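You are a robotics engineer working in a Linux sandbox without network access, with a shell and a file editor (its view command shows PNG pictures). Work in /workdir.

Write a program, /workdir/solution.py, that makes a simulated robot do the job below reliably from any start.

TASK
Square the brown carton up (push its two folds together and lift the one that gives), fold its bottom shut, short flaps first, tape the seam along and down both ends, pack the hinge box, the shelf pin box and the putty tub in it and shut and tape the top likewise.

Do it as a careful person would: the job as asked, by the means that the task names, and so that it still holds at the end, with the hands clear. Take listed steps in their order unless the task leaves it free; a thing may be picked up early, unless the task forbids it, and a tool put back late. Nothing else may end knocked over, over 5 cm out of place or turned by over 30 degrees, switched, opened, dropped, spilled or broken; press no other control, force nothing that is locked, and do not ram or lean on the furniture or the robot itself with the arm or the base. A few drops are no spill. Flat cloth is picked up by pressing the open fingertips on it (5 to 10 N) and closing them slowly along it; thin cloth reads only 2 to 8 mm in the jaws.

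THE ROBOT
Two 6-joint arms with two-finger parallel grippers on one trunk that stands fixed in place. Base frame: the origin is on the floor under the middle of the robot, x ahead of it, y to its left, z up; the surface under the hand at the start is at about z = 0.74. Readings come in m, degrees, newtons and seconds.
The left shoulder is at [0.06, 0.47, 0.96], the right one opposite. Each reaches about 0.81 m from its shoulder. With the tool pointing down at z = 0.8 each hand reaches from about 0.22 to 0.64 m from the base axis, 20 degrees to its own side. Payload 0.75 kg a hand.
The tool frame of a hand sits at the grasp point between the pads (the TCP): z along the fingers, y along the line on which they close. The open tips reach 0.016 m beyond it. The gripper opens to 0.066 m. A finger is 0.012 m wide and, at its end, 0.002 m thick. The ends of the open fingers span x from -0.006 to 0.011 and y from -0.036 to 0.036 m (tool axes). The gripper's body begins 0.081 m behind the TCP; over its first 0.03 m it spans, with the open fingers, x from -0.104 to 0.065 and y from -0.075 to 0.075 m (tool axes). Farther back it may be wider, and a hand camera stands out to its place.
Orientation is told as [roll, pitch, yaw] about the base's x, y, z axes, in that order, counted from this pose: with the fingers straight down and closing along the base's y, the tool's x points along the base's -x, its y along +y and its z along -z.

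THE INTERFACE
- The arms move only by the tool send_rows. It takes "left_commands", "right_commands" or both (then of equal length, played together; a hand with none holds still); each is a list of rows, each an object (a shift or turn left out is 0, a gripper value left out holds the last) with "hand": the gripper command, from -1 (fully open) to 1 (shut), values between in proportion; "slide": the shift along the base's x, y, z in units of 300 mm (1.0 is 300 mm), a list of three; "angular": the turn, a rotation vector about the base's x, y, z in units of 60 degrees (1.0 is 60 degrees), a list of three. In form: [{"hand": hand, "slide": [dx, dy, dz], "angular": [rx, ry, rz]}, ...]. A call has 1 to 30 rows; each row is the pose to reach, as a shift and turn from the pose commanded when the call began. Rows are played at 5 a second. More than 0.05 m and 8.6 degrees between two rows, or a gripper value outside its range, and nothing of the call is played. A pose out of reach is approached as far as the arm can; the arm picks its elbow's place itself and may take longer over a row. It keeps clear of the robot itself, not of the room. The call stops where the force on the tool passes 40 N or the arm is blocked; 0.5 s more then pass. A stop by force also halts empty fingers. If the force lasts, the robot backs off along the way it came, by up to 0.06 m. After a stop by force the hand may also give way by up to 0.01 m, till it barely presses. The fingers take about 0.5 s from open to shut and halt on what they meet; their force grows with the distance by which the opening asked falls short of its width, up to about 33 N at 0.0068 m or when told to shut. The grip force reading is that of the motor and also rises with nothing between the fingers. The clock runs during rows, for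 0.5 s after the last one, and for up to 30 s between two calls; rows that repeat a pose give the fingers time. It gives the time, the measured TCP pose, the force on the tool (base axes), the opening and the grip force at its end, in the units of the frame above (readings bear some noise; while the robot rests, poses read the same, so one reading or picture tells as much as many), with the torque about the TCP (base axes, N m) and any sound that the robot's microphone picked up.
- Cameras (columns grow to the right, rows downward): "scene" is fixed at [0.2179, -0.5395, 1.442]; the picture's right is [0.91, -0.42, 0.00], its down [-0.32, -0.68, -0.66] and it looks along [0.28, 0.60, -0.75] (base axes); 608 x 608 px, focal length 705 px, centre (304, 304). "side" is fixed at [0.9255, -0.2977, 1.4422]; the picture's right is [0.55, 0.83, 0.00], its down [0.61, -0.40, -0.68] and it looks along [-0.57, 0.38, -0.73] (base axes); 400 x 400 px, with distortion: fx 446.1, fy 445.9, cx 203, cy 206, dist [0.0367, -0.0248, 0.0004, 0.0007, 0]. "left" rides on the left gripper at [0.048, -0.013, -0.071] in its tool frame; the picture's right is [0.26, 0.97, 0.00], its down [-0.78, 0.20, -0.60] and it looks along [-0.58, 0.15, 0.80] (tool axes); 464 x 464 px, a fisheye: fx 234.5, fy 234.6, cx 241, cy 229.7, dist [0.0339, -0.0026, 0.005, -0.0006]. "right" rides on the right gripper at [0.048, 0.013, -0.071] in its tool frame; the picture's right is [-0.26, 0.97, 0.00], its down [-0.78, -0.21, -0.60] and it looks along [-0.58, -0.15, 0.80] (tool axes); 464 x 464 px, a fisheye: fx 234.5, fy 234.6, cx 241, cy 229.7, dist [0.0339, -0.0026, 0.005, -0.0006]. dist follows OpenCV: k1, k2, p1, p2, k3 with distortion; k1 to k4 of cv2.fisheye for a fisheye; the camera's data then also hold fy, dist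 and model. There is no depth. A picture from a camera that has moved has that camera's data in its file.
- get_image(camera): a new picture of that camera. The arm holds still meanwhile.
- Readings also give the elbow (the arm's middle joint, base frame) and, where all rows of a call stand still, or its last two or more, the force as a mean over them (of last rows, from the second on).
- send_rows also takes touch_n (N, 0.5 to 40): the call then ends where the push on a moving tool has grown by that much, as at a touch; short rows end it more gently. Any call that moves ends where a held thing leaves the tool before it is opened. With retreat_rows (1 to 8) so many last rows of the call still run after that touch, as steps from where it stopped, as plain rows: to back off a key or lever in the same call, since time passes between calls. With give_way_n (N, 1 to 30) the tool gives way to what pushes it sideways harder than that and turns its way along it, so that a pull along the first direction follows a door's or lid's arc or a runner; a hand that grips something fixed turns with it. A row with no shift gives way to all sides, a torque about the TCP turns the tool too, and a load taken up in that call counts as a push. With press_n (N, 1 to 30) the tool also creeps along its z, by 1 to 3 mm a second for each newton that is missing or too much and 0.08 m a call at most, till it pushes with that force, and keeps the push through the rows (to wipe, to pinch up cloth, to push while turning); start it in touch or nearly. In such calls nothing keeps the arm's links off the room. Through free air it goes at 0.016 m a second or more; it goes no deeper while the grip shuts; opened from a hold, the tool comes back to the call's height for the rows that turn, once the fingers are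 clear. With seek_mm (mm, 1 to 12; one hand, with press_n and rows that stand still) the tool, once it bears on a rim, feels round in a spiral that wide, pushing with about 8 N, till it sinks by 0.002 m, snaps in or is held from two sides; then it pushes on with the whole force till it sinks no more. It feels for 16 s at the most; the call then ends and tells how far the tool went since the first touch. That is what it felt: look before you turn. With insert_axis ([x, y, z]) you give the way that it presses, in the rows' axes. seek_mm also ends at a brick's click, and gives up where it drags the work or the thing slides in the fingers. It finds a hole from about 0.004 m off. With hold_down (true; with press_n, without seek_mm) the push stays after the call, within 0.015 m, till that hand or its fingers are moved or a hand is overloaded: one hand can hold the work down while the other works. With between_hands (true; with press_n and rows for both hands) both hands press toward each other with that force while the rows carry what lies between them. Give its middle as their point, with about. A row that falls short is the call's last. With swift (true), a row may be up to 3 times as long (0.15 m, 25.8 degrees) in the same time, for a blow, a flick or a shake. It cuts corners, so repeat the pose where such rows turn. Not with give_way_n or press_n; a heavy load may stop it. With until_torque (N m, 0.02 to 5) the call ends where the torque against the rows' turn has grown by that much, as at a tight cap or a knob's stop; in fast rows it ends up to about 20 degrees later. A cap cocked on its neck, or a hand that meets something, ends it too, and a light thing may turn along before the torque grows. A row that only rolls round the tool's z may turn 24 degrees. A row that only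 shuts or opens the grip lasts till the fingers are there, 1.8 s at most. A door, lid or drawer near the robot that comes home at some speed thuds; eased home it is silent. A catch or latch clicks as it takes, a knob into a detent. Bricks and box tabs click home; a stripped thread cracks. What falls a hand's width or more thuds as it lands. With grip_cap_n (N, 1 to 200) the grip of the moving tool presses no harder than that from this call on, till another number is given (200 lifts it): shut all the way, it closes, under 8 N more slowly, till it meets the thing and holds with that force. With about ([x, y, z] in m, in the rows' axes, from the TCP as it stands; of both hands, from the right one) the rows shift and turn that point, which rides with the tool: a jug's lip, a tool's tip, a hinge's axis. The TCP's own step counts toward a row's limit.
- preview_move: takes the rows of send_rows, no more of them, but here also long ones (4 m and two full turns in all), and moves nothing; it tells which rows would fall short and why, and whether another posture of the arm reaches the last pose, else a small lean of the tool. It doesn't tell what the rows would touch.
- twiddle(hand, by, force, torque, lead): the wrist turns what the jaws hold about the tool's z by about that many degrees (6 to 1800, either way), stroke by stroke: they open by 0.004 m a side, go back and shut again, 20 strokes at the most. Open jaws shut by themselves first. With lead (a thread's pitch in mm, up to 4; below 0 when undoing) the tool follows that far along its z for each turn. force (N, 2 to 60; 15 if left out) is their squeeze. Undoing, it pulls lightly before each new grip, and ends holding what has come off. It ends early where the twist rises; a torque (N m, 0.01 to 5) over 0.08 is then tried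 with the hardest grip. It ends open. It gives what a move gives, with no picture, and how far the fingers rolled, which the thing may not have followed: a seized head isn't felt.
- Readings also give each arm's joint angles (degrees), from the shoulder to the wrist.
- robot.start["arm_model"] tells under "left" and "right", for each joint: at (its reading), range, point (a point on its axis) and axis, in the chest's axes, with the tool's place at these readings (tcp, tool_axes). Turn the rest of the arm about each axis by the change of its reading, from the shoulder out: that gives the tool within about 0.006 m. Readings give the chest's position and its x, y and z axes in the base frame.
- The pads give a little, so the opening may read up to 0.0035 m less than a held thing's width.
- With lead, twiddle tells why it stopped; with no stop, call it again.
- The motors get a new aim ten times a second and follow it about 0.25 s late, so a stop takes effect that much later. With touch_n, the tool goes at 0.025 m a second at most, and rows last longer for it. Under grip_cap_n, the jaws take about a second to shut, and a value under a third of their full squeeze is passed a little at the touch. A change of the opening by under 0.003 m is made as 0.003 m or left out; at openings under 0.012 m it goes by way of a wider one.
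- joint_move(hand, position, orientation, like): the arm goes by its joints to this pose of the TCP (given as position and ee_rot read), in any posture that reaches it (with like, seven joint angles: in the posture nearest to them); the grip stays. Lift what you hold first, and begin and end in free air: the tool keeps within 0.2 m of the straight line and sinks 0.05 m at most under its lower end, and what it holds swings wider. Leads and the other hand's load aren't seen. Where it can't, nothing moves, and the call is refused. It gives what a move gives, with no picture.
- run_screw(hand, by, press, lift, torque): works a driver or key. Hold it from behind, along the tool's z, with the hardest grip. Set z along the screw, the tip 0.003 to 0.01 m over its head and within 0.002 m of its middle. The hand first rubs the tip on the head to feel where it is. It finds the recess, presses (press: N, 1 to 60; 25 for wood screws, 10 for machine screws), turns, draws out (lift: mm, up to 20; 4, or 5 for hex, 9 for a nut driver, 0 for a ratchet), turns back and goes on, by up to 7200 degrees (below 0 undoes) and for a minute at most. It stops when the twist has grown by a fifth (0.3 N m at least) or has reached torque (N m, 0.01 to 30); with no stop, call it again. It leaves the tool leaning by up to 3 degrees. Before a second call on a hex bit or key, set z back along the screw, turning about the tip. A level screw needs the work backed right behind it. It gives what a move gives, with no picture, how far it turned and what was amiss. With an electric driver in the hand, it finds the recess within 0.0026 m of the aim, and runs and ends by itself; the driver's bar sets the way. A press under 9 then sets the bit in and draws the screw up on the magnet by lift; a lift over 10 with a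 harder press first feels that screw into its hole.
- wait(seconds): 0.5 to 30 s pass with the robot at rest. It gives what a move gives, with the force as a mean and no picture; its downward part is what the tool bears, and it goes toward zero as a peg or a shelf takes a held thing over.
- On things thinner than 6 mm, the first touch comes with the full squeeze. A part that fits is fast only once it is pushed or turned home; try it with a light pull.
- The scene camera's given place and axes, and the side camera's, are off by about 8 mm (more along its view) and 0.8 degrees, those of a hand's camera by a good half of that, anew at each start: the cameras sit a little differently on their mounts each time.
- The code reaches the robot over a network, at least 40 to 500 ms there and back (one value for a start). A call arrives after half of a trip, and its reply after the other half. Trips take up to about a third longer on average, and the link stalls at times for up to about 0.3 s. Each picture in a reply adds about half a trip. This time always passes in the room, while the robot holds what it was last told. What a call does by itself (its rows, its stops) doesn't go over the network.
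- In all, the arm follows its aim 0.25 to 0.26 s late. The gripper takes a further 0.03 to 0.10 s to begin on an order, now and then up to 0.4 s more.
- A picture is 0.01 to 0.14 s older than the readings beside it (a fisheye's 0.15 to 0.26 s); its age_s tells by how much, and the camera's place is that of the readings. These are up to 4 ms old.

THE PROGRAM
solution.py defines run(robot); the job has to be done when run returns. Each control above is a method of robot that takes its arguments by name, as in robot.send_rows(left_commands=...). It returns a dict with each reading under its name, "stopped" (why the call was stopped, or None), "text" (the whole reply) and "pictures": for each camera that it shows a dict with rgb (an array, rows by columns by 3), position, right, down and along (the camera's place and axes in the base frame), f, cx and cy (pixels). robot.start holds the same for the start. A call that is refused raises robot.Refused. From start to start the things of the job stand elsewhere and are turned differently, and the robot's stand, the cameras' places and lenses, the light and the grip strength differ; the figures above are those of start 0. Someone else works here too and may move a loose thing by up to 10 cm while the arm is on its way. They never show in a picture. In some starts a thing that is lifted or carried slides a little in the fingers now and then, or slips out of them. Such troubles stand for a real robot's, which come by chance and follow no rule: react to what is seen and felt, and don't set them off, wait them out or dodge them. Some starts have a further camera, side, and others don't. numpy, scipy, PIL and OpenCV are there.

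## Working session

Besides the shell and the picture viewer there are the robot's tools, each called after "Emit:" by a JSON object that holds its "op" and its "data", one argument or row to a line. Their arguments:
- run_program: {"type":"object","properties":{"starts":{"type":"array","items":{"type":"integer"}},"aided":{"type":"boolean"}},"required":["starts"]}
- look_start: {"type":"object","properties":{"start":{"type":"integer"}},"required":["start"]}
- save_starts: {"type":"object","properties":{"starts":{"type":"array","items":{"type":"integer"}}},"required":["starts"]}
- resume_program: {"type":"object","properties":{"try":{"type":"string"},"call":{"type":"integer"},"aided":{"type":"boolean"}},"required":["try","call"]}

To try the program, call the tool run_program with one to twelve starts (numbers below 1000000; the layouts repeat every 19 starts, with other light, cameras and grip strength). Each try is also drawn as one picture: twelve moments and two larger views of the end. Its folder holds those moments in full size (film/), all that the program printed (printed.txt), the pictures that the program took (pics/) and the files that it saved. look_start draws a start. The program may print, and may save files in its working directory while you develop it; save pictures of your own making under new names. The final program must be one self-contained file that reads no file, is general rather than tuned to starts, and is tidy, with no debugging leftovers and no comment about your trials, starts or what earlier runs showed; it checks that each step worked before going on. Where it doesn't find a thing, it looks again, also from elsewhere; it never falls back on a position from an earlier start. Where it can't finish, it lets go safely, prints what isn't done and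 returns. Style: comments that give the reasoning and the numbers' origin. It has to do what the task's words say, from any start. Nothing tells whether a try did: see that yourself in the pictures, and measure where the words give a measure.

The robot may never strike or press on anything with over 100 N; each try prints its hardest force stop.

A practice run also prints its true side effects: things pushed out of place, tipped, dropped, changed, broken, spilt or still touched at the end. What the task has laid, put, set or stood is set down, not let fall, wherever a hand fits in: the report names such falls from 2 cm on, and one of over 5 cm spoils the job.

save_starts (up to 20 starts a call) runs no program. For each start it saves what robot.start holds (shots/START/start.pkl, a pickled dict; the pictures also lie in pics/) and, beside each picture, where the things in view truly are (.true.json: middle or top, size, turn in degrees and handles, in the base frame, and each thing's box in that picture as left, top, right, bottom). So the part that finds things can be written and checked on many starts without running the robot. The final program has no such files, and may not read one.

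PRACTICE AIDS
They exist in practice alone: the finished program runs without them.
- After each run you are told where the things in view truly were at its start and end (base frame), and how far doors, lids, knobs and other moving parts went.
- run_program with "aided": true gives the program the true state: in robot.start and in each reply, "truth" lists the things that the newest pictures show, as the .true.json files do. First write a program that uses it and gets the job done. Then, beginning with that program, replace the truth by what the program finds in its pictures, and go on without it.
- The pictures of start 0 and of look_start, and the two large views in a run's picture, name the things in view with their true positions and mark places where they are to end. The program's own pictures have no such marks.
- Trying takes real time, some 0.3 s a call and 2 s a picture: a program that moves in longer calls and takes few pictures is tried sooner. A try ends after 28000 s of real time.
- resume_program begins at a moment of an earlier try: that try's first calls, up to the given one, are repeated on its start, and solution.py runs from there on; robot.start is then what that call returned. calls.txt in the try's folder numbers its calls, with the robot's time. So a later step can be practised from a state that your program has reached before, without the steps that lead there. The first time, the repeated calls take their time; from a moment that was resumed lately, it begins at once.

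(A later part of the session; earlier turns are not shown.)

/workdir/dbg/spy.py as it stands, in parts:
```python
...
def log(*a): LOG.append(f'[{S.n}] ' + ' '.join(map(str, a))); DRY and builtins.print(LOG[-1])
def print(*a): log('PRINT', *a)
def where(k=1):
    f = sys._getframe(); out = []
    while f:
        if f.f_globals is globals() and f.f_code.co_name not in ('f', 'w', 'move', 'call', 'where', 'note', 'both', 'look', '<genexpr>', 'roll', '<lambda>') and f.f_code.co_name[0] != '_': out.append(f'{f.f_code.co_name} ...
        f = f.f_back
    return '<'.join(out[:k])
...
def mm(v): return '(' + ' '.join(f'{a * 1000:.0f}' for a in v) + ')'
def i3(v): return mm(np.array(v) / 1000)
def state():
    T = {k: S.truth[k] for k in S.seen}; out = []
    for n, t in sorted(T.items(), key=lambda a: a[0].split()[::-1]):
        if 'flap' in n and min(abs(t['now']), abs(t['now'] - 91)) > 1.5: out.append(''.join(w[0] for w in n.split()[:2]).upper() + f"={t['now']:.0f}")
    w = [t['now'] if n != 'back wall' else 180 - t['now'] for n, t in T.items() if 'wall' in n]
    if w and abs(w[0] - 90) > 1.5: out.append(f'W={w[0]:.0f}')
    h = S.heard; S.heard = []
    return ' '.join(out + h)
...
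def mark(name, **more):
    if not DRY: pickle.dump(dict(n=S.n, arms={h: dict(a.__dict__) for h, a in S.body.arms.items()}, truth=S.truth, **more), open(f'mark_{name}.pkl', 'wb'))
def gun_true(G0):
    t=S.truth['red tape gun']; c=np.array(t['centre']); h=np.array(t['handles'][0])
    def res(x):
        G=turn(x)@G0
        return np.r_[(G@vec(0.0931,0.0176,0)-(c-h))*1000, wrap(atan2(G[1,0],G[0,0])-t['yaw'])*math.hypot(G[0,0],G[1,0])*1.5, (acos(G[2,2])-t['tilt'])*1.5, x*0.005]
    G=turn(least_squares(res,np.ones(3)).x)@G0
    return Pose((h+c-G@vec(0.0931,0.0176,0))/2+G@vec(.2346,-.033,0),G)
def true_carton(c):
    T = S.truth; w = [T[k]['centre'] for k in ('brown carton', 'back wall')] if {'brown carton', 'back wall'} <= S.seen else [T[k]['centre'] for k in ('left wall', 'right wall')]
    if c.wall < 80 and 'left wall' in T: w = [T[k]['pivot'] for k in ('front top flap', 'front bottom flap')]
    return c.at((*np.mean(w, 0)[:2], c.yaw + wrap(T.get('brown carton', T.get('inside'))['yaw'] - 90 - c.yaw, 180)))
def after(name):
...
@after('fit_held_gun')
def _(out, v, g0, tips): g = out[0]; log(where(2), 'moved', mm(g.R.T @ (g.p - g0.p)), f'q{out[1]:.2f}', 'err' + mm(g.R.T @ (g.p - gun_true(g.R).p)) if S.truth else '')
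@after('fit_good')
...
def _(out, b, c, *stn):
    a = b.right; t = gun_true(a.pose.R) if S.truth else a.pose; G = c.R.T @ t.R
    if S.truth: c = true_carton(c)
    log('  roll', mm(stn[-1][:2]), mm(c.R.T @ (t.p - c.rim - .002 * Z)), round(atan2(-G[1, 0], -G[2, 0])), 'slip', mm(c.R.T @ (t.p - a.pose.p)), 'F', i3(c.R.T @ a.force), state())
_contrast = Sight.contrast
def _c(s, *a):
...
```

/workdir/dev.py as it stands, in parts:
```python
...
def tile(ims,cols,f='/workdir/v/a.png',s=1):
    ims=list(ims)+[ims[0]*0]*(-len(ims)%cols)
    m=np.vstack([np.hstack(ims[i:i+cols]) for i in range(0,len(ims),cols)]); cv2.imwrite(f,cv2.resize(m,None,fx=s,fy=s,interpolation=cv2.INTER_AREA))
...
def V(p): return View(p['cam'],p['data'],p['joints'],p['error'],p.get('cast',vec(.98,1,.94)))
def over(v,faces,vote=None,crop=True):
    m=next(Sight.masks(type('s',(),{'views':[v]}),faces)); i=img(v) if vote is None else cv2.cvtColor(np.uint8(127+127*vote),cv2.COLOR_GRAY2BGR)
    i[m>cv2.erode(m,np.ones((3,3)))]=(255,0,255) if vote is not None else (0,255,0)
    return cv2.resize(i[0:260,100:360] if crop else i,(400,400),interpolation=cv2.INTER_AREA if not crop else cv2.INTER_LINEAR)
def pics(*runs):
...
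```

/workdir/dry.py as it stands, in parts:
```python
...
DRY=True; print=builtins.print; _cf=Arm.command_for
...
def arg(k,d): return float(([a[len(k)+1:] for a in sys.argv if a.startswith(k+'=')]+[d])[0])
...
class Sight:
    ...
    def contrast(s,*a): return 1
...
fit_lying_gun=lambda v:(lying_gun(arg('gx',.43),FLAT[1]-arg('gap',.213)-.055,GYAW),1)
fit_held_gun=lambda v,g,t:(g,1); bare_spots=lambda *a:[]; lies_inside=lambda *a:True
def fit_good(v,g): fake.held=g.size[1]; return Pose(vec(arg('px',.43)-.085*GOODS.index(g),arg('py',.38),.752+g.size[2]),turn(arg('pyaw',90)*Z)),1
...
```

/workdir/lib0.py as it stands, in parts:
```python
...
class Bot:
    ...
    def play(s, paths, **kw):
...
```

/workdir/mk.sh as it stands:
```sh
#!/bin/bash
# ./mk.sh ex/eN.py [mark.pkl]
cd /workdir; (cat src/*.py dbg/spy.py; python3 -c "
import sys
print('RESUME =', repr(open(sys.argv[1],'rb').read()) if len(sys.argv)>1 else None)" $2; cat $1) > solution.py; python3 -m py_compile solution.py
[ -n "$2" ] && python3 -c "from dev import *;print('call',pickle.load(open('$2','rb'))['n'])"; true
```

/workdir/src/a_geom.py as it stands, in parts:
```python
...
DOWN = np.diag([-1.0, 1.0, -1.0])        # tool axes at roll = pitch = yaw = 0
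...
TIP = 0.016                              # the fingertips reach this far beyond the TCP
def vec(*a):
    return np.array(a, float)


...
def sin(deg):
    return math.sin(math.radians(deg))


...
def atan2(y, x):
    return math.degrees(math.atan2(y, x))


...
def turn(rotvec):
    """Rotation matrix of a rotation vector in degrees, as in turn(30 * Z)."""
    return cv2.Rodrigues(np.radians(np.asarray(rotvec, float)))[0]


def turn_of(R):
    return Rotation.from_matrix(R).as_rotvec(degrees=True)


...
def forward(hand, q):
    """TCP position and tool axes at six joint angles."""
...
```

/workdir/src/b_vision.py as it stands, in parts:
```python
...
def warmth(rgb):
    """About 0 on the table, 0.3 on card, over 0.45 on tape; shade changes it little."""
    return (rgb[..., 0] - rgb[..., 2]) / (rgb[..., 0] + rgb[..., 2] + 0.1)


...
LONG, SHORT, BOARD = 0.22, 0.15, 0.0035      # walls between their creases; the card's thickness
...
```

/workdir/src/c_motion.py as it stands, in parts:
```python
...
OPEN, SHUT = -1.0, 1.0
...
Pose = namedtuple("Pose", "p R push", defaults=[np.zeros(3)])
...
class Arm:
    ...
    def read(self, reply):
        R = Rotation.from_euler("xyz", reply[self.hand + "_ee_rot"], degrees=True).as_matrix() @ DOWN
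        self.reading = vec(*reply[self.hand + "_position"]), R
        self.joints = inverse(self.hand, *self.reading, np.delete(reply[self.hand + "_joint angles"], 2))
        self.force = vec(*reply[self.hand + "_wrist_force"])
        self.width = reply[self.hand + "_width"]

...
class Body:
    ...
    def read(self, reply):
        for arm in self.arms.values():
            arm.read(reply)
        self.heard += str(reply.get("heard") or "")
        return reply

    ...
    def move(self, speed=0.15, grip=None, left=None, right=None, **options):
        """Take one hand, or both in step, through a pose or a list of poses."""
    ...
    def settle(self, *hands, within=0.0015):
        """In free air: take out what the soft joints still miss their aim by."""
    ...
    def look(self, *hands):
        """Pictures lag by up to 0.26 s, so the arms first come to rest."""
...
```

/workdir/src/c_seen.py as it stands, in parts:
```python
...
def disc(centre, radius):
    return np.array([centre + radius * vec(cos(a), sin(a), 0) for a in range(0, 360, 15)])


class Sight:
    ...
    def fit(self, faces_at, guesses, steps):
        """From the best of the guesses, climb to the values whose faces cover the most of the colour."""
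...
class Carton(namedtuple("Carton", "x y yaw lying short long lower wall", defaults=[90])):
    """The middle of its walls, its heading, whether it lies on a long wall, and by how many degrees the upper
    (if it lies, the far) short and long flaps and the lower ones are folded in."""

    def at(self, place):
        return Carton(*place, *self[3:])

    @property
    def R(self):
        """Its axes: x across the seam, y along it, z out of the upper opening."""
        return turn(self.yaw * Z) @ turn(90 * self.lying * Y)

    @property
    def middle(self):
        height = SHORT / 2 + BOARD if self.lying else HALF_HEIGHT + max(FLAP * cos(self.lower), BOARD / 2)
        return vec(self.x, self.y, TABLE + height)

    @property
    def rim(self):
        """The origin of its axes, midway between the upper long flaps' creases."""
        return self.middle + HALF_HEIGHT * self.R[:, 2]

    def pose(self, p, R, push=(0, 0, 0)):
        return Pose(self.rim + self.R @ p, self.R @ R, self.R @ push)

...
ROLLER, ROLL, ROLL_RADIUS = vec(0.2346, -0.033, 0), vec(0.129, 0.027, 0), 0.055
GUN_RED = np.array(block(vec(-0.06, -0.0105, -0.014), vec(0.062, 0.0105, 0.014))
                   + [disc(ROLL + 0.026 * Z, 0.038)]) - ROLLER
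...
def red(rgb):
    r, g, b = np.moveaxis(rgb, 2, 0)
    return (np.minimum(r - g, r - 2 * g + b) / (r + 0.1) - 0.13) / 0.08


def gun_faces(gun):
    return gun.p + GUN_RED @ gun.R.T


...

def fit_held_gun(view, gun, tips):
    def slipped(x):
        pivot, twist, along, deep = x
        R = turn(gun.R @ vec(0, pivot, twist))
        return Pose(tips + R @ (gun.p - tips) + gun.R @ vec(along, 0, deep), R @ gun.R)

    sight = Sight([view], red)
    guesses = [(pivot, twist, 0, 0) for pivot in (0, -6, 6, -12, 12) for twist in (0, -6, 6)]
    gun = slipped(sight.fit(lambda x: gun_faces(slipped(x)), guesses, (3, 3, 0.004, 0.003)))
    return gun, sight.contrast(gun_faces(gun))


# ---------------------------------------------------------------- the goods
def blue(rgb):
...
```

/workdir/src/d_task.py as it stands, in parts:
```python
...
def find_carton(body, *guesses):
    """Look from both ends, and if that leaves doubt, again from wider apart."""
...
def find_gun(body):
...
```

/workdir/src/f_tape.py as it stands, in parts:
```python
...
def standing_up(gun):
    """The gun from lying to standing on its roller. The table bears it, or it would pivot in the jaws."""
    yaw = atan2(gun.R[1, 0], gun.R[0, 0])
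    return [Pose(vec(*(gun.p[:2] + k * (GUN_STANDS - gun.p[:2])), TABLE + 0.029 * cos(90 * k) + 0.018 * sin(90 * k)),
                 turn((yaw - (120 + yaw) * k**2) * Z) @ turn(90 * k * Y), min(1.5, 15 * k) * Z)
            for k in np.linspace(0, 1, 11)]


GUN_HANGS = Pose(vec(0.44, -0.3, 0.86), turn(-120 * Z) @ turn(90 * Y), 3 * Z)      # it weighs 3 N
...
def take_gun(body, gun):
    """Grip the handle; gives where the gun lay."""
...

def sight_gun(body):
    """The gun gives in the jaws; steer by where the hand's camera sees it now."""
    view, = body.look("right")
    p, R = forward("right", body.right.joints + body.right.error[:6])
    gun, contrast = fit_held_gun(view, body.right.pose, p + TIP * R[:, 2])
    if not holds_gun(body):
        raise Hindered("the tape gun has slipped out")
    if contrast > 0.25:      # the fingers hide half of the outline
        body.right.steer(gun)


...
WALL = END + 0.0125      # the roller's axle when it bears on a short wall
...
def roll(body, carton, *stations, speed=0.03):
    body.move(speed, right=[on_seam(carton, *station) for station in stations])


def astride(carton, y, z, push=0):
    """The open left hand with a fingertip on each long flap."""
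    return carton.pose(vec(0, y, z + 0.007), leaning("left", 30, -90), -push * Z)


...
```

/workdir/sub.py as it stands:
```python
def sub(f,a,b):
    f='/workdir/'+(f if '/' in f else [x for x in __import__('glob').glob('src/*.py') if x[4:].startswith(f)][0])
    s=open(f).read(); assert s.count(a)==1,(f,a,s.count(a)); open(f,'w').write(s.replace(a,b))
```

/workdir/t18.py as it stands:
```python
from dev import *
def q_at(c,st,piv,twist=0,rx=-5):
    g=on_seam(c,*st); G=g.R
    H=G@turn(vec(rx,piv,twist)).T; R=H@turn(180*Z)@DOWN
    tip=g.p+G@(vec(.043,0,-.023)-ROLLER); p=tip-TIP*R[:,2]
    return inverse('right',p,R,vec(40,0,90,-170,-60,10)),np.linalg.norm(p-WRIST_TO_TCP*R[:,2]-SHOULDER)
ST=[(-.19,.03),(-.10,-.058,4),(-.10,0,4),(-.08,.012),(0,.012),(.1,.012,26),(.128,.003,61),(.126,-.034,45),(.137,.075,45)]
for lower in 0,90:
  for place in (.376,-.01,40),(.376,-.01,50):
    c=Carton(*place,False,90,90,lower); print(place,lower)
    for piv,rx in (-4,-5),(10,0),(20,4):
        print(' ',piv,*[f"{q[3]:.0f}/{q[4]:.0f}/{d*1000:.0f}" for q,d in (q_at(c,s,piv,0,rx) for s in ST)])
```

```bash
cd /workdir && python3 - <<'E'
from sub import sub
sub('c_seen','''def fit_held_gun(view, gun, tips):''','''def amber_or_red(rgb):
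    return np.maximum((warmth(rgb) - 0.4) / 0.06, red(rgb)).clip(-0.5)


def gun_front():
    """The handle and the 48 mm wide tape round the roll and the roller."""
    band, half = np.r_[disc(ROLL, ROLL_RADIUS), disc(ROLLER, 0.0125)] - ROLLER, 0.024 * Z
    return np.r_[[(a - half, a + half, b + half, b - half) for a, b in zip(band, band[1:])], GUN_RED[:6, ::6]]


def slipped(gun, tips, turns, along=0, deep=0):
    R = turn(gun.R @ turns)
    return Pose(tips + R @ (gun.p - tips) + gun.R @ vec(along, 0, deep), R @ gun.R)


def fit_gun_head_on(view, gun, tips):
    sight, front = Sight([view], amber_or_red), gun_front()

    def faces_at(x):
        p, R, _ = slipped(gun, tips, x[:3], deep=x[3])
        return p + front @ R.T

    x = sight.fit(faces_at, [(0, pivot, 0, 0) for pivot in range(-20, 21, 4)], (4, 3, 3, 0.004))
    return slipped(gun, tips, x[:3], deep=x[3]), sight.contrast(faces_at(x), 6)


def fit_held_gun(view, gun, tips):''')
sub('dbg/spy.py','''_contrast = Sight.contrast''','''def jaws(c=None):
    if not S.truth: return ''
    a = S.body.right; p, R = forward('right', a.joints + a.error[:6]); g = gun_true(a.pose.R); H = R @ DOWN @ turn(180 * Z)
    out = 'jaw' + i3(turn_of(H.T @ g.R)) + mm(g.R.T @ (p + TIP * R[:, 2] - g.p) + ROLLER)
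    if c: c = true_carton(c); z = c.R.T @ g.R[:, 2]; out += f' head{atan2(-z[1], -z[0]):.0f} tilt{atan2(-z[2], -z[0]):.0f}'
    return out
@after('fit_gun_head_on')
def _(out, v, g0, tips): g = out[0]; log('   ', where(2), 'moved', mm(g.R.T @ (g.p - g0.p)), i3(turn_of(g0.R.T @ g.R)), f'q{out[1]:.2f}', *(('err' + mm(g.R.T @ (g.p - gun_true(g.R).p)), i3(turn_of(gun_true(g.R).R.T @ g.R))) if S.truth else ()))
_contrast = Sight.contrast''')
sub('dbg/spy.py',"""'F', i3(c.R.T @ a.force), state())""","""jaws(c), state())""")
E
cat > ex/g2.py <<'E'
HEAD = 0
def on_seam(carton, y, z, lean=0, ahead=0, down=0):
    return carton.pose(vec(0, y, z + BOARD / 2), turn(HEAD * Z) @ turn(-lean * X) @ turn(180 * Z) @ turn(90 * Y), vec(0, ahead, 3 - down))
def main(b):
    global HEAD
    c = M['c'] if DRY else find_carton(b, M['c'])
    gun = take_gun(b, find_gun(b))
    b.move(0.08, right=standing_up(gun))
    b.move(0.08, right=[GUN_HANGS, on_seam(c, -0.19, 0.03)])
    sight_gun(b)
    b.move(grip=OPEN, left=astride(c, 0.05, 0.07))
    b.settle("left")
    b.move(0.04, left=[astride(c, 0.05, 0.04), astride(c, 0.05, 0.002, 14)])
    mark('held', c=c, gun=gun)
    def see():
        if DRY: return
        p, R = forward("right", b.right.joints + b.right.error[:6])
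        fit_gun_head_on(b.look('left')[0], b.right.pose, p + TIP * R[:, 2])
    roll(b, c, (-0.15, 0.03)); see()
    for HEAD in -8, 0, 6, -8:
        log('HEAD', HEAD)
        roll(b, c, (-0.14, -0.07, -5), speed=.06)
        roll(b, c, (-WALL, -0.07, -5), (-WALL + .012, -0.07, -5, 4))
        roll(b, c, (-WALL + .025, -0.07, -5, 4)); see()
    roll(b, c, (-0.14, -0.07, -5), speed=.06); see()
E
./mk.sh ex/g2.py runs/054_start5/mark_126.pkl && python3 dry.py | tail -30
```

```text
call 126
<129> take_gun:4<main:3 R lim5 4
<130> take_gun:9<main:3 R lim5 5
<131> grip:1<take_gun:11 R lim5 8
<132> main:4<run:10 R lim5 7, R lim6 9, Rgun/table 2
<133> main:4<run:10 Rgun/table 6
[137] HEAD -8
[140] HEAD 0
[143] HEAD 6
[146] HEAD -8
time 53 calls 150
```

Emit:
{"op": "resume_program", "data": {
  "try": "054_start5",
  "call": 126,
  "aided": true
}}

```text
start 5: the program ran to its end; ended at 360 s after 51 calls; force stops 0; side effects: return carton back bottom is still touched; return carton front bottom is still touched; carton tape gun is still touched; picture: runs/056_start5/film.png
truly, at the start (base frame, m): hinge box middle [0.45, 0.321, 0.77], turned -87.0 degrees; brown carton inside top [0.395, -0.131, 0.818], turned 87.0 degrees; shelf pin box middle [0.361, 0.31, 0.767], turned -79.0 degrees; putty tub middle [0.276, 0.3, 0.772], turned -83.0 degrees; returns board middle [0.365, 0.311, 0.746], turned -83.0 degrees; brown carton left top flap middle [0.263, -0.158, 0.748], turned to 0.0 degrees (shut 90.0, open 0.0); brown carton front top flap middle [0.262, -0.123, 0.742], turned to 0.0 degrees (shut 90.0, open 0.0); brown carton right wall middle [0.361, 0.057, 0.744], turned to 2.0 degrees (shut 90.0, open 0.0); brown carton left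 wall middle [0.348, -0.163, 0.748], turned to 2.0 degrees (shut 90.0, open 0.0); brown carton right top flap middle [0.276, 0.062, 0.744], turned to -0.0 degrees (shut 90.0, open 0.0); brown carton back top flap middle [0.27, 0.027, 0.751], turned to 0.0 degrees (shut 90.0, open 0.0); brown carton back wall middle [0.359, 0.022, 0.751], turned to 178.0 degrees (shut 90.0, open 0.0); brown carton back bottom flap middle [0.448, 0.016, 0.751], turned to 0.0 degrees (shut 90.0, open 0.0); brown carton left bottom flap middle [0.433, -0.168, 0.748], turned to 0.0 degrees (shut 90.0, open 0.0); brown carton front bottom flap middle [0.439, -0.133, 0.742], turned to 0.0 degrees (shut 90.0, open 0.0); red tape gun middle [0.438, -0.333, 0.769], turned 5.0 degrees
truly, at the end (base frame, m): brown carton middle [0.448, 0.042, 0.866], turned 131.0 degrees; hinge box middle [0.45, 0.321, 0.77], turned -87.0 degrees; brown carton inside top [0.389, -0.008, 0.911], turned 131.0 degrees; shelf pin box middle [0.361, 0.31, 0.767], turned -79.0 degrees; putty tub middle [0.276, 0.3, 0.772], turned -83.0 degrees; brown carton right bottom flap middle [0.342, 0.048, 0.913], turned to 90.0 degrees (shut 90.0, open 0.0); brown carton back bottom flap middle [0.36, -0.033, 0.917], turned to 90.3 degrees (shut 90.0, open 0.0); brown carton front bottom flap middle [0.419, 0.017, 0.917], turned to 90.3 degrees (shut 90.0, open 0.0); red tape gun middle [0.519, -0.171, 0.972], turned 32.0 degrees; brown carton right wall middle [0.317, 0.077, 0.866], turned to 89.9 degrees (shut 90.0, open 0.0); brown carton back wall middle [0.331, -0.058, 0.866], turned to 90.1 degrees (shut 90.0, open 0.0); brown carton left bottom flap middle [0.437, -0.064, 0.913], turned to 90.0 degrees (shut 90.0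, open 0.0); brown carton right top flap middle [0.317, 0.077, 0.782], turned to -0.0 degrees (shut 90.0, open 0.0); brown carton left wall middle [0.462, -0.093, 0.866], turned to 89.9 degrees (shut 90.0, open 0.0); brown carton front top flap middle [0.448, 0.042, 0.778], turned to 0.3 degrees (shut 90.0, open 0.0); brown carton left top flap middle [0.462, -0.093, 0.782], turned to 0.0 degrees (shut 90.0, open 0.0)
truly, parts that move: brown carton left top flap turns from 90 (shut) to 0 (open) degrees: 0 at the start, 0 to 0 on the way, 0 at the end; brown carton front top flap turns from 90 (shut) to 0 (open) degrees: 0 at the start, -0.1 to 0.3 on the way, 0.3 at the end; brown carton right wall turns from 90 (shut) to 0 (open) degrees: 2 at the start, 2 to 89.9 on the way, 89.9 at the end; brown carton left wall turns from 90 (shut) to 0 (open) degrees: 2 at the start, 2 to 89.9 on the way, 89.9 at the end; brown carton right top flap turns from 90 (shut) to 0 (open) degrees: -0 at the start, -0 to -0 on the way, -0 at the end; brown carton back top flap turns from 90 (shut) to 0 (open) degrees: 0 at the start, 0 to 1.2 on the way, 0.8 at the end; brown carton back wall turns from 90 (shut) to 0 (open) degrees: 178 at the start, 90.1 to 178 on the way, 90.1 at the end; brown carton back bottom flap turns from 90 (shut) to 0 (open) degrees: 0 at the start, 0 to 90.3 on the way, 90.3 at the end
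[177]     see:3<main:21 moved (11 -13 -51) (6 18 -3) q0.45 err(-6 -25 20) (-8 -4 -6)
```

```bash
cd /workdir && cut -c1-170 runs/056*/log.txt
```

```text
[130] main:2 (387 -8) 39  s85 l50 w90 err(-2 0 -1) q0.75 BB=49 FB=50 LB=87 RB=87
[133] find_gun:3 (580 -369) 5 q0.81 err(-3 1 -0)
[137] take_gun:5 (581 -370) 5 q0.80 err(-2 1 -0)
[145] sight_gun:4<main:6 moved (2 4 -17) q0.48 err(-2 -3 -5)
[152]   roll (-150 30) (-8 -148 22) -2 slip (-6 -2 -2) jaw(-9 -4 -0)(42 -4 -24) head-2 tilt-1 
[154]     see:3<main:15 moved (-2 -15 9) (-4 -0 -5) q0.56 err(-3 -16 4) (-9 -0 -4)
[154] HEAD -8
[155]   roll (-140 -70) (-8 -140 -71) -6 slip (-3 -3 -1) jaw(-6 -4 0)(44 -5 -23) head-13 tilt-1 
[156]   roll (-114 -70) (50 -130 -72) 1 slip (55 -21 2) jaw(3 13 -0)(45 -7 -22) head-24 tilt16 
[157]   roll (-101 -70) (52 -132 -73) 3 slip (58 -26 1) jaw(5 14 0)(45 -8 -22) head-26 tilt18 
[159]     see:3<main:20 moved (59 59 -89) (17 27 26) q0.46 err(32 67 -37) (4 11 24)
[159] HEAD 0
[160]   roll (-140 -70) (51 -154 -76) -2 slip (56 -15 -0) jaw(0 13 0)(45 -6 -23) head-14 tilt15 
[161]   roll (-114 -70) (51 -130 -75) 0 slip (58 -17 1) jaw(2 14 0)(46 -7 -23) head-16 tilt17 
[162]   roll (-101 -70) (49 -129 -75) 1 slip (56 -18 1) jaw(2 14 1)(46 -7 -24) head-16 tilt17 
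[164]     see:3<main:20 moved (12 -3 -51) (9 17 1) q0.47 err(-3 -11 6) (-3 -0 -2)
[164] HEAD 6
[165]   roll (-140 -70) (43 -147 -75) -4 slip (51 -9 -1) jaw(-5 13 1)(45 -4 -25) head-3 tilt15 
[166]   roll (-114 -70) (49 -127 -73) -1 slip (53 -11 -1) jaw(-3 13 1)(45 -5 -25) head-5 tilt16 
[167]   roll (-101 -70) (51 -128 -75) 1 slip (56 -16 -1) jaw(0 14 2)(44 -6 -25) head-8 tilt16 
[169]     see:3<main:20 moved (63 112 11) (-15 9 38) q0.53 err(41 88 56) (-30 -4 31)
[169] HEAD -8
[170]   roll (-140 -70) (40 -157 -79) 0 slip (48 -22 -3) jaw(-6 13 1)(44 -4 -25) head-16 tilt16 
[171]   roll (-114 -70) (47 -130 -74) 1 slip (55 -24 -1) jaw(0 14 1)(44 -6 -24) head-22 tilt17 
[172]   roll (-101 -70) (56 -130 -73) 4 slip (63 -30 1) jaw(1 17 1)(45 -6 -24) head-23 tilt21 
[174]     see:3<main:20 moved (39 44 -74) (10 24 18) q0.51 err(11 41 -14) (0 5 14)
[175]   roll (-140 -70) (59 -170 -76) 3 slip (67 -31 2) jaw(4 18 1)(44 -7 -23) head-27 tilt21 
[177]     see:3<main:21 moved (11 -13 -51) (6 18 -3) q0.45 err(-6 -25 20) (-8 -4 -6)
```

```bash
cd /workdir
cat > t19.py <<'E'
from dev import *
def in_jaws(tool, rx, pivot, twist, along, deep, y0=0):
    R = tool.R @ DOWN @ turn(180 * Z) @ turn(vec(rx, pivot, twist))
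    return Pose(tool.p + R @ (ROLLER - vec(along, y0, deep)), R)
P=[(D,p) for D,p in pics('053','054','055','056') if p['tag'].startswith('sight_gun')]
for name,f,g,st in [('rx-5',lambda x:(-5,*x),(0,0,.043,-.023),(3,3,.004,.003)),('rx0 notwist',lambda x:(0,x[0],0,*x[1:]),(0,.043,-.023),(3,.004,.003)),('free notwist',lambda x:(x[1],x[0],0,*x[2:]),(0,-3,.043,-.023),(3,3,.004,.003)),('free notwist y',lambda x:(x[1],x[0],0,*x[2:]),(0,-3,.043,-.023,0),(3,3,.004,.003,.002))]:
  print(name); ims=[]
  for D,p in P:
    v=V(p); q,R=forward('right',p['joints']+p['error'][:6]); tool=Pose(q+TIP*R[:,2],R); s=Sight([v],red)
    x=s.fit(lambda x:gun_faces(in_jaws(tool,*f(x))),[(a,*g[1:]) for a in range(-20,21,5)],st); G=in_jaws(tool,*f(x)); T=gun_true(G.R,p['truth'])
    print(*(T.R.T@(G.p-T.p)*1000).round().astype(int),'|',*turn_of(T.R.T@G.R).round().astype(int),f'q{s.contrast(gun_faces(G)):.2f}',end=';  ')
    ims.append(over(v,gun_faces(G),crop=False))
  print()
  if name=='free notwist': tile(ims[:18],6,s=.66)
E
python3 t19.py
```

```text
rx-5
-1 -2 10 | -3 -3 -1 q0.47;  1 3 -2 | -1 -1 1 q0.46;  -1 -5 0 | 0 0 0 q0.62;  9 4 -21 | -4 4 2 q0.45;  -2 -5 -4 | 3 0 0 q0.58;  10 5 -22 | 1 3 2 q0.34;  -2 -4 -6 | 4 0 0 q0.60;  7 5 -23 | -3 4 3 q0.47;  -1 -2 -4 | -4 1 1 q0.54;  10 2 -24 | -1 5 2 q0.37;  -1 -2 1 | 1 -1 -1 q0.61;  9 4 -9 | -11 3 1 q0.58;  -3 -1 11 | -6 -4 -2 q0.54;  6 9 -31 | -7 6 2 q0.43;  10 3 -8 | -6 1 0 q0.23;  2 -4 2 | 2 -1 0 q0.47;  -3 -10 2 | 1 -1 -1 q0.48;  -2 -7 -2 | 3 0 0 q0.58;  
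rx0 notwist
0 -2 4 | 2 -1 0 q0.60;  2 9 -8 | 4 1 3 q0.25;  -1 -8 3 | 5 -1 0 q0.23;  8 0 -8 | 1 1 2 q0.52;  -1 -7 -1 | 8 -1 0 q0.25;  8 -1 -8 | 6 1 1 q0.46;  -1 -8 -3 | 8 0 0 q0.25;  1 -1 -11 | 2 1 1 q0.48;  -2 -6 3 | 1 -1 0 q0.42;  7 0 -6 | 4 1 2 q0.43;  -2 -4 4 | 6 -1 -1 q0.54;  6 11 -27 | -7 9 4 q0.40;  -1 3 3 | -1 -1 0 q0.38;  4 10 -34 | -2 7 3 q0.43;  10 12 -26 | -2 6 3 q0.30;  3 -6 5 | 7 -2 0 q0.24;  -4 -15 34 | 6 -13 -1 q0.23;  -1 -9 -1 | 8 0 0 q0.27;  
free notwist
-1 -2 5 | 0 -1 0 q0.63;  1 11 -14 | 0 3 3 q0.38;  -2 -5 -2 | -1 0 0 q0.65;  8 0 -7 | 1 1 1 q0.51;  -2 -4 -5 | 3 0 0 q0.63;  11 1 -19 | -9 1 0 q0.23;  -2 -5 -6 | 3 0 0 q0.60;  1 -1 -7 | 2 0 1 q0.44;  -1 -3 -1 | -4 0 1 q0.51;  8 0 -10 | 2 2 1 q0.46;  -1 -1 0 | 1 0 -1 q0.61;  11 10 -23 | -11 7 3 q0.45;  -2 4 0 | -3 -1 0 q0.57;  5 10 -35 | -4 7 3 q0.49;  12 10 -19 | -5 4 2 q0.31;  2 -2 -1 | 1 0 0 q0.48;  1 -6 -3 | -6 0 -1 q0.50;  -2 -5 -4 | 2 0 0 q0.63;  
free notwist y
1 -2 10 | 6 -4 -1 q0.48;  1 11 -14 | 2 3 3 q0.45;  -1 -4 -1 | 0 0 0 q0.58;  9 -2 -6 | -9 1 1 q0.62;  -2 -3 -5 | 3 0 0 q0.60;  7 7 -22 | 18 3 2 q0.36;  -2 -4 -6 | 3 0 0 q0.59;  2 -1 -12 | 1 2 1 q0.44;  -1 -4 0 | -4 0 1 q0.58;  8 -3 -12 | -3 2 1 q0.47;  -1 -1 1 | 3 -1 -1 q0.61;  11 11 -22 | -11 6 3 q0.41;  -2 5 -2 | -1 -1 0 q0.58;  5 7 -32 | -7 7 2 q0.49;  10 4 -1 | -9 0 1 q0.33;  2 -2 -1 | 3 -1 0 q0.53;  1 -5 -4 | -5 0 -1 q0.52;  -2 -5 -4 | 3 0 0 q0.57;  
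```

View /workdir/v/a.png

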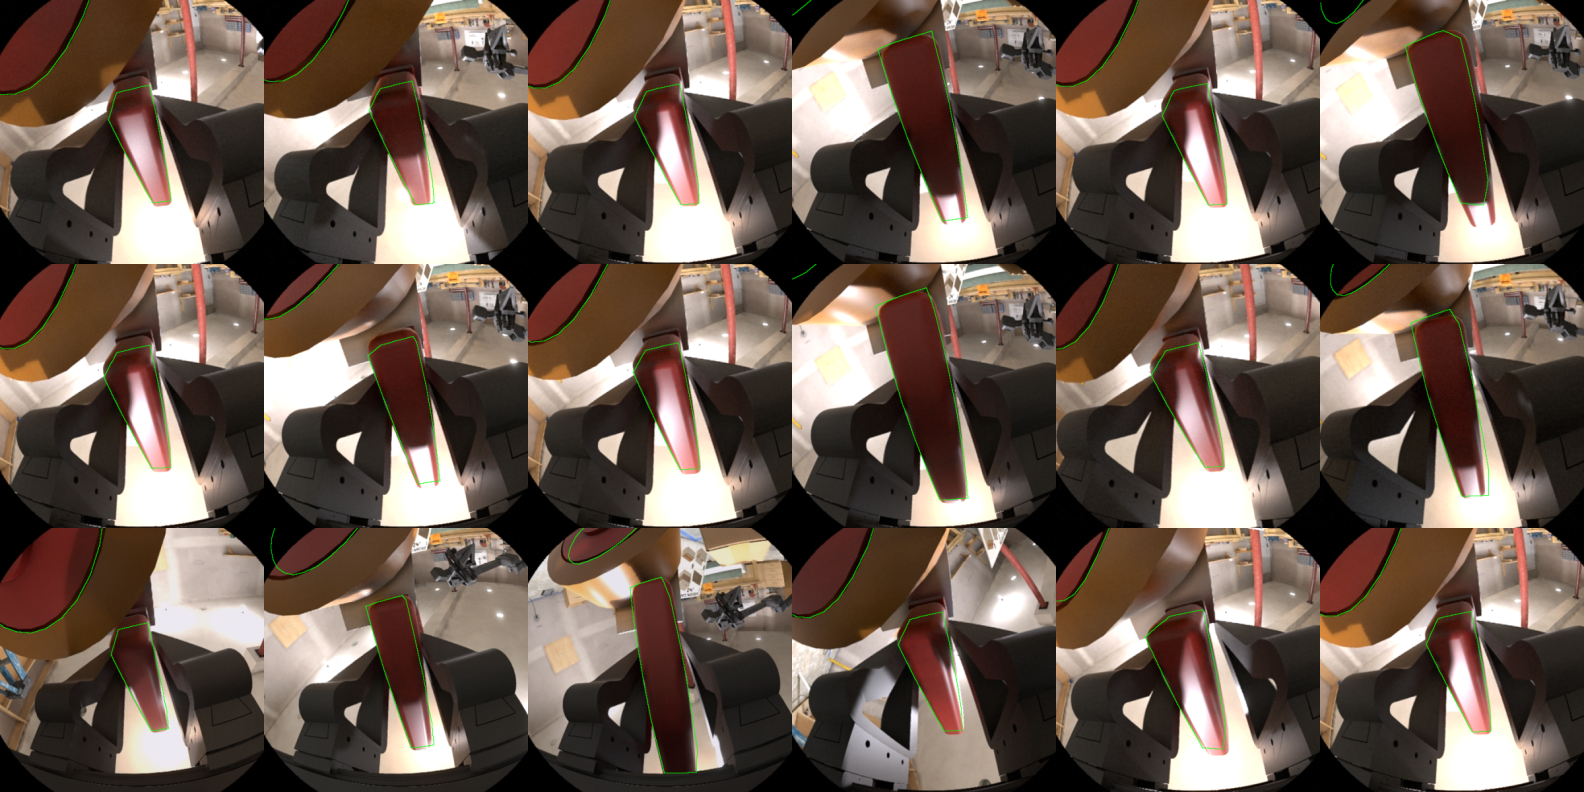

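```bash
cd /workdir && python3 - <<'E'
from sub import sub
s=open('src/c_seen.py').read()
a=s.index('def slipped(gun'); b=s.index('# ---------------------------------------------------------------- the goods')
s=s[:a]+'''def in_jaws(tips, pivot, rock, along, deep):
    """The held gun: turned about the jaws' closing axis and about its handle, with the tips at along, deep."""
    R = tips.R @ DOWN @ turn(180 * Z) @ turn(pivot * Y) @ turn(rock * X)
    return Pose(tips.p + R @ (ROLLER - vec(along, 0, deep)), R)


def fit_held_gun(views, tips):
    """From the holding hand's camera and, if there is one, from a picture head on. The gun rocks about its
    handle by 5 degrees either way; the pose that this gives is the middle of that play."""
    close = Sight(views[:1], red)
    hold = close.fit(lambda x: gun_faces(in_jaws(tips, *x)),
                     [(pivot, -3, 0.043, -0.023) for pivot in range(-20, 21, 5)], (3, 3, 0.004, 0.003))
    contrast = close.contrast(gun_faces(in_jaws(tips, *hold)))
    if views[1:]:
        def faces_at(x):
            p, R, _ = in_jaws(tips, *x[:2], hold[2], x[2])
            return p + front @ R.T

        head_on, front = Sight(views[1:], amber_or_red), gun_front()
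        x = head_on.fit(faces_at, [(pivot, 0, -0.023) for pivot in range(-20, 31, 4)], (3, 3, 0.004))
        if head_on.contrast(faces_at(x), 6) > 0.4:
            hold[[0, 1, 3]], contrast = x, head_on.contrast(faces_at(x), 6)
    return Pose(in_jaws(tips, *hold).p, in_jaws(tips, hold[0], 0, 0, 0).R), contrast


'''+s[b:]
open('src/c_seen.py','w').write(s)
sub('c_motion','''    @property
    def pose(self):''','''    @property
    def tips(self):
        p, R = forward(self.hand, self.joints + self.error[:6])
        return Pose(p + TIP * R[:, 2], R)

    @property
    def pose(self):''')
sub('f_','''def sight_gun(body):
    """The gun gives in the jaws; steer by where the hand's camera sees it now."""
    view, = body.look("right")
    p, R = forward("right", body.right.joints + body.right.error[:6])
    gun, contrast = fit_held_gun(view, body.right.pose, p + TIP * R[:, 2])
''','''def sight_gun(body, *cameras):
    """The gun gives in the jaws; steer by where it is seen now."""
    gun, contrast = fit_held_gun(body.look("right", *cameras), body.right.tips)
''')
s=open('dbg/spy.py').read()
a=s.index("@after('fit_gun_head_on')"); b=s.index('_contrast = Sight.contrast')
s=s[:a]+s[b:]
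s=s.replace("def _(out, v, g0, tips): g = out[0]; log(where(2), 'moved', mm(g.R.T @ (g.p - g0.p))","def _(out, v, tips): g = out[0]; log('   ', where(2).split('<')[1], 'gun moved', mm(g.R.T @ (g.p - S.body.right.pose.p))")
open('dbg/spy.py','w').write(s)
sub('./dry.py','fit_held_gun=lambda v,g,t:(g,1)',"fit_held_gun=lambda v,t:(in_jaws(t,arg('piv',-4),0,.043,-.023),1)")
sub('ex/g2.py','''        p, R = forward("right", b.right.joints + b.right.error[:6])
        fit_gun_head_on(b.look('left')[0], b.right.pose, p + TIP * R[:, 2])''','''        fit_held_gun(b.look('right', 'left'), b.right.tips)''')
sub('ex/g2.py','-8, 0, 6, -8:','5, 10, 0, 10:')
sub('ex/g2.py','''        roll(b, c, (-WALL + .025, -0.07, -5, 4)); see()''','''        roll(b, c, (-WALL + .025, -0.07, -5, 4)); roll(b, c, (-WALL + .035, -0.07, -5, 4)); see()''')
E
./mk.sh ex/g2.py runs/054_start5/mark_126.pkl && python3 dry.py | tail -8
```

```text
call 126
<131> grip:1<take_gun:11 R lim5 8
<132> main:4<run:10 R lim5 7, R lim6 9, Rgun/table 2
<133> main:4<run:10 Rgun/table 6
[137] HEAD 5
[141] HEAD 10
[145] HEAD 0
[149] HEAD 10
time 59 calls 154
```

Emit:
{"op": "resume_program", "data": {
  "try": "054_start5",
  "call": 126,
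  "aided": true
}}

```text
start 5: the program ran to its end; ended at 372 s after 63 calls; force stops 0; side effects: return carton back bottom is still touched; return carton front bottom is still touched; carton tape gun is still touched; picture: runs/057_start5/film.png
truly, at the start (base frame, m): hinge box middle [0.45, 0.321, 0.77], turned -87.0 degrees; brown carton inside top [0.395, -0.131, 0.818], turned 87.0 degrees; shelf pin box middle [0.361, 0.31, 0.767], turned -79.0 degrees; putty tub middle [0.276, 0.3, 0.772], turned -83.0 degrees; returns board middle [0.365, 0.311, 0.746], turned -83.0 degrees; brown carton left top flap middle [0.263, -0.158, 0.748], turned to 0.0 degrees (shut 90.0, open 0.0); brown carton front top flap middle [0.262, -0.123, 0.742], turned to 0.0 degrees (shut 90.0, open 0.0); brown carton right wall middle [0.361, 0.057, 0.744], turned to 2.0 degrees (shut 90.0, open 0.0); brown carton left wall middle [0.348, -0.163, 0.748], turned to 2.0 degrees (shut 90.0, open 0.0); brown carton right top flap middle [0.276, 0.062, 0.744], turned to -0.0 degrees (shut 90.0, open 0.0); brown carton back top flap middle [0.27, 0.027, 0.751], turned to 0.0 degrees (shut 90.0, open 0.0); brown carton back wall middle [0.359, 0.022, 0.751], turned to 178.0 degrees (shut 90.0, open 0.0); brown carton back bottom flap middle [0.448, 0.016, 0.751], turned to 0.0 degrees (shut 90.0, open 0.0); brown carton left bottom flap middle [0.433, -0.168, 0.748], turned to 0.0 degrees (shut 90.0, open 0.0); brown carton front bottom flap middle [0.439, -0.133, 0.742], turned to 0.0 degrees (shut 90.0, open 0.0); red tape gun middle [0.438, -0.333, 0.769], turned 5.0 degrees
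truly, at the end (base frame, m): brown carton middle [0.447, 0.042, 0.866], turned 130.0 degrees; hinge box middle [0.45, 0.321, 0.77], turned -87.0 degrees; brown carton inside top [0.389, -0.008, 0.911], turned 130.0 degrees; shelf pin box middle [0.361, 0.31, 0.767], turned -79.0 degrees; putty tub middle [0.276, 0.3, 0.772], turned -83.0 degrees; brown carton right bottom flap middle [0.341, 0.048, 0.913], turned to 89.7 degrees (shut 90.0, open 0.0); brown carton front bottom flap middle [0.418, 0.017, 0.917], turned to 90.0 degrees (shut 90.0, open 0.0); brown carton back bottom flap middle [0.36, -0.033, 0.917], turned to 90.0 degrees (shut 90.0, open 0.0); brown carton right wall middle [0.316, 0.077, 0.866], turned to 90.0 degrees (shut 90.0, open 0.0); red tape gun middle [0.527, -0.163, 0.977], turned 130.0 degrees; brown carton back wall middle [0.331, -0.058, 0.866], turned to 90.0 degrees (shut 90.0, open 0.0); brown carton left bottom flap middle [0.437, -0.064, 0.913], turned to 89.7 degrees (shut 90.0, open 0.0); brown carton right top flap middle [0.316, 0.077, 0.782], turned to -0.0 degrees (shut 90.0, open 0.0); brown carton left wall middle [0.461, -0.093, 0.866], turned to 90.0 degrees (shut 90.0, open 0.0); brown carton front top flap middle [0.447, 0.042, 0.778], turned to 0.1 degrees (shut 90.0, open 0.0); brown carton left top flap middle [0.461, -0.093, 0.782], turned to 0.0 degrees (shut 90.0, open 0.0)
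truly, parts that move: brown carton left top flap turns from 90 (shut) to 0 (open) degrees: 0 at the start, 0 to 0 on the way, 0 at the end; brown carton front top flap turns from 90 (shut) to 0 (open) degrees: 0 at the start, -0.1 to 0.2 on the way, 0.1 at the end; brown carton right wall turns from 90 (shut) to 0 (open) degrees: 2 at the start, 2 to 90 on the way, 90 at the end; brown carton left wall turns from 90 (shut) to 0 (open) degrees: 2 at the start, 2 to 90 on the way, 90 at the end; brown carton right top flap turns from 90 (shut) to 0 (open) degrees: -0 at the start, -0 to -0 on the way, -0 at the end; brown carton back top flap turns from 90 (shut) to 0 (open) degrees: 0 at the start, 0 to 1.2 on the way, 1 at the end; brown carton back wall turns from 90 (shut) to 0 (open) degrees: 178 at the start, 90 to 178 on the way, 90 at the end; brown carton back bottom flap turns from 90 (shut) to 0 (open) degrees: 0 at the start, 0 to 90 on the way, 90 at the end
[189]     main:20 gun moved (11 -0 -0) q0.49 err(3 -8 0)
```

```bash
cd /workdir && cut -c1-170 runs/057*/log.txt
```

```text
[130] main:2 (387 -8) 39  s85 l50 w90 err(-2 0 -1) q0.75 BB=49 FB=50 LB=87 RB=87
[133] find_gun:3 (580 -369) 5 q0.81 err(-4 2 0)
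[137] take_gun:5 (582 -371) 5 q0.79 err(-2 0 -0)
[148]     main:6 gun moved (8 -3 -22) q0.58 err(-2 -5 -4)
[154]   roll (-150 30) (-10 -151 20) -1 slip (-5 -6 -2) jaw(-3 -3 -0)(34 -6 -22) head2 tilt-1 
[157]     main:14 gun moved (-0 0 5) q0.59 err(-1 -6 5)
[157] HEAD 5
[158]   roll (-140 -70) (-5 -142 -74) -6 slip (-1 -5 -1) jaw(1 -2 -0)(35 -6 -22) head4 tilt0 
[159]   roll (-114 -70) (-4 -125 -81) -3 slip (1 -8 -2) jaw(2 -2 0)(35 -7 -21) head2 tilt-0 
[160]   roll (-101 -70) (-10 -127 -81) 0 slip (-5 -16 -3) jaw(-4 -3 2)(34 -4 -23) head8 tilt-1 
[161]   roll (-91 -70) (-6 -126 -83) 2 slip (-2 -23 -5) jaw(-1 -3 5)(34 -6 -22) head5 tilt-1 
[164]     main:19 gun moved (5 2 4) q0.43 err(2 -21 -0)
[164] HEAD 10
[165]   roll (-140 -70) (-5 -147 -76) -5 slip (0 -7 -3) jaw(-2 -2 0)(34 -5 -23) head11 tilt1 
[166]   roll (-114 -70) (-3 -127 -82) -3 slip (1 -9 -3) jaw(0 -2 1)(34 -6 -22) head9 tilt-0 
[167]   roll (-101 -70) (-6 -127 -85) 0 slip (-3 -15 -5) jaw(-2 -3 2)(33 -6 -23) head10 tilt-1 
[168]   roll (-91 -70) (-4 -126 -86) 2 slip (-2 -23 -6) jaw(-1 -3 5)(32 -5 -23) head10 tilt-1 
[171]     main:19 gun moved (7 -0 37) q0.32 err(0 -23 34)
[171] HEAD 0
[172]   roll (-140 -70) (-6 -147 -83) -5 slip (1 -7 -5) jaw(-0 -2 0)(32 -6 -22) head-1 tilt0 
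[173]   roll (-114 -70) (-4 -124 -83) -3 slip (1 -9 -5) jaw(-0 -2 1)(32 -6 -21) head-1 tilt0 
[174]   roll (-101 -70) (-7 -125 -86) 0 slip (-3 -16 -7) jaw(-4 -2 3)(31 -5 -22) head3 tilt0 
[175]   roll (-91 -70) (-7 -125 -87) 3 slip (-1 -24 -8) jaw(-4 -2 5)(31 -4 -22) head3 tilt0 
[178]     main:19 gun moved (11 -1 -2) q0.47 err(3 -25 2)
[178] HEAD 10
[179]   roll (-140 -70) (0 -146 -81) -5 slip (5 -7 -7) jaw(-0 -1 1)(31 -6 -23) head9 tilt2 
[180]   roll (-114 -70) (1 -127 -86) -3 slip (3 -8 -7) jaw(-0 -1 1)(30 -6 -23) head9 tilt1 
[181]   roll (-101 -70) (-4 -127 -87) 0 slip (-3 -16 -8) jaw(-5 -2 2)(30 -4 -24) head14 tilt0 
[182]   roll (-91 -70) (-0 -126 -89) 2 slip (2 -23 -10) jaw(-0 -2 5)(29 -6 -23) head9 tilt0 
[185]     main:19 gun moved (16 -1 25) q0.35 err(7 -24 25)
[186]   roll (-140 -70) (-3 -146 -80) -5 slip (1 -7 -8) jaw(-1 -2 0)(29 -5 -23) head10 tilt1 
[189]     main:20 gun moved (11 -0 -0) q0.49 err(3 -8 0)
```

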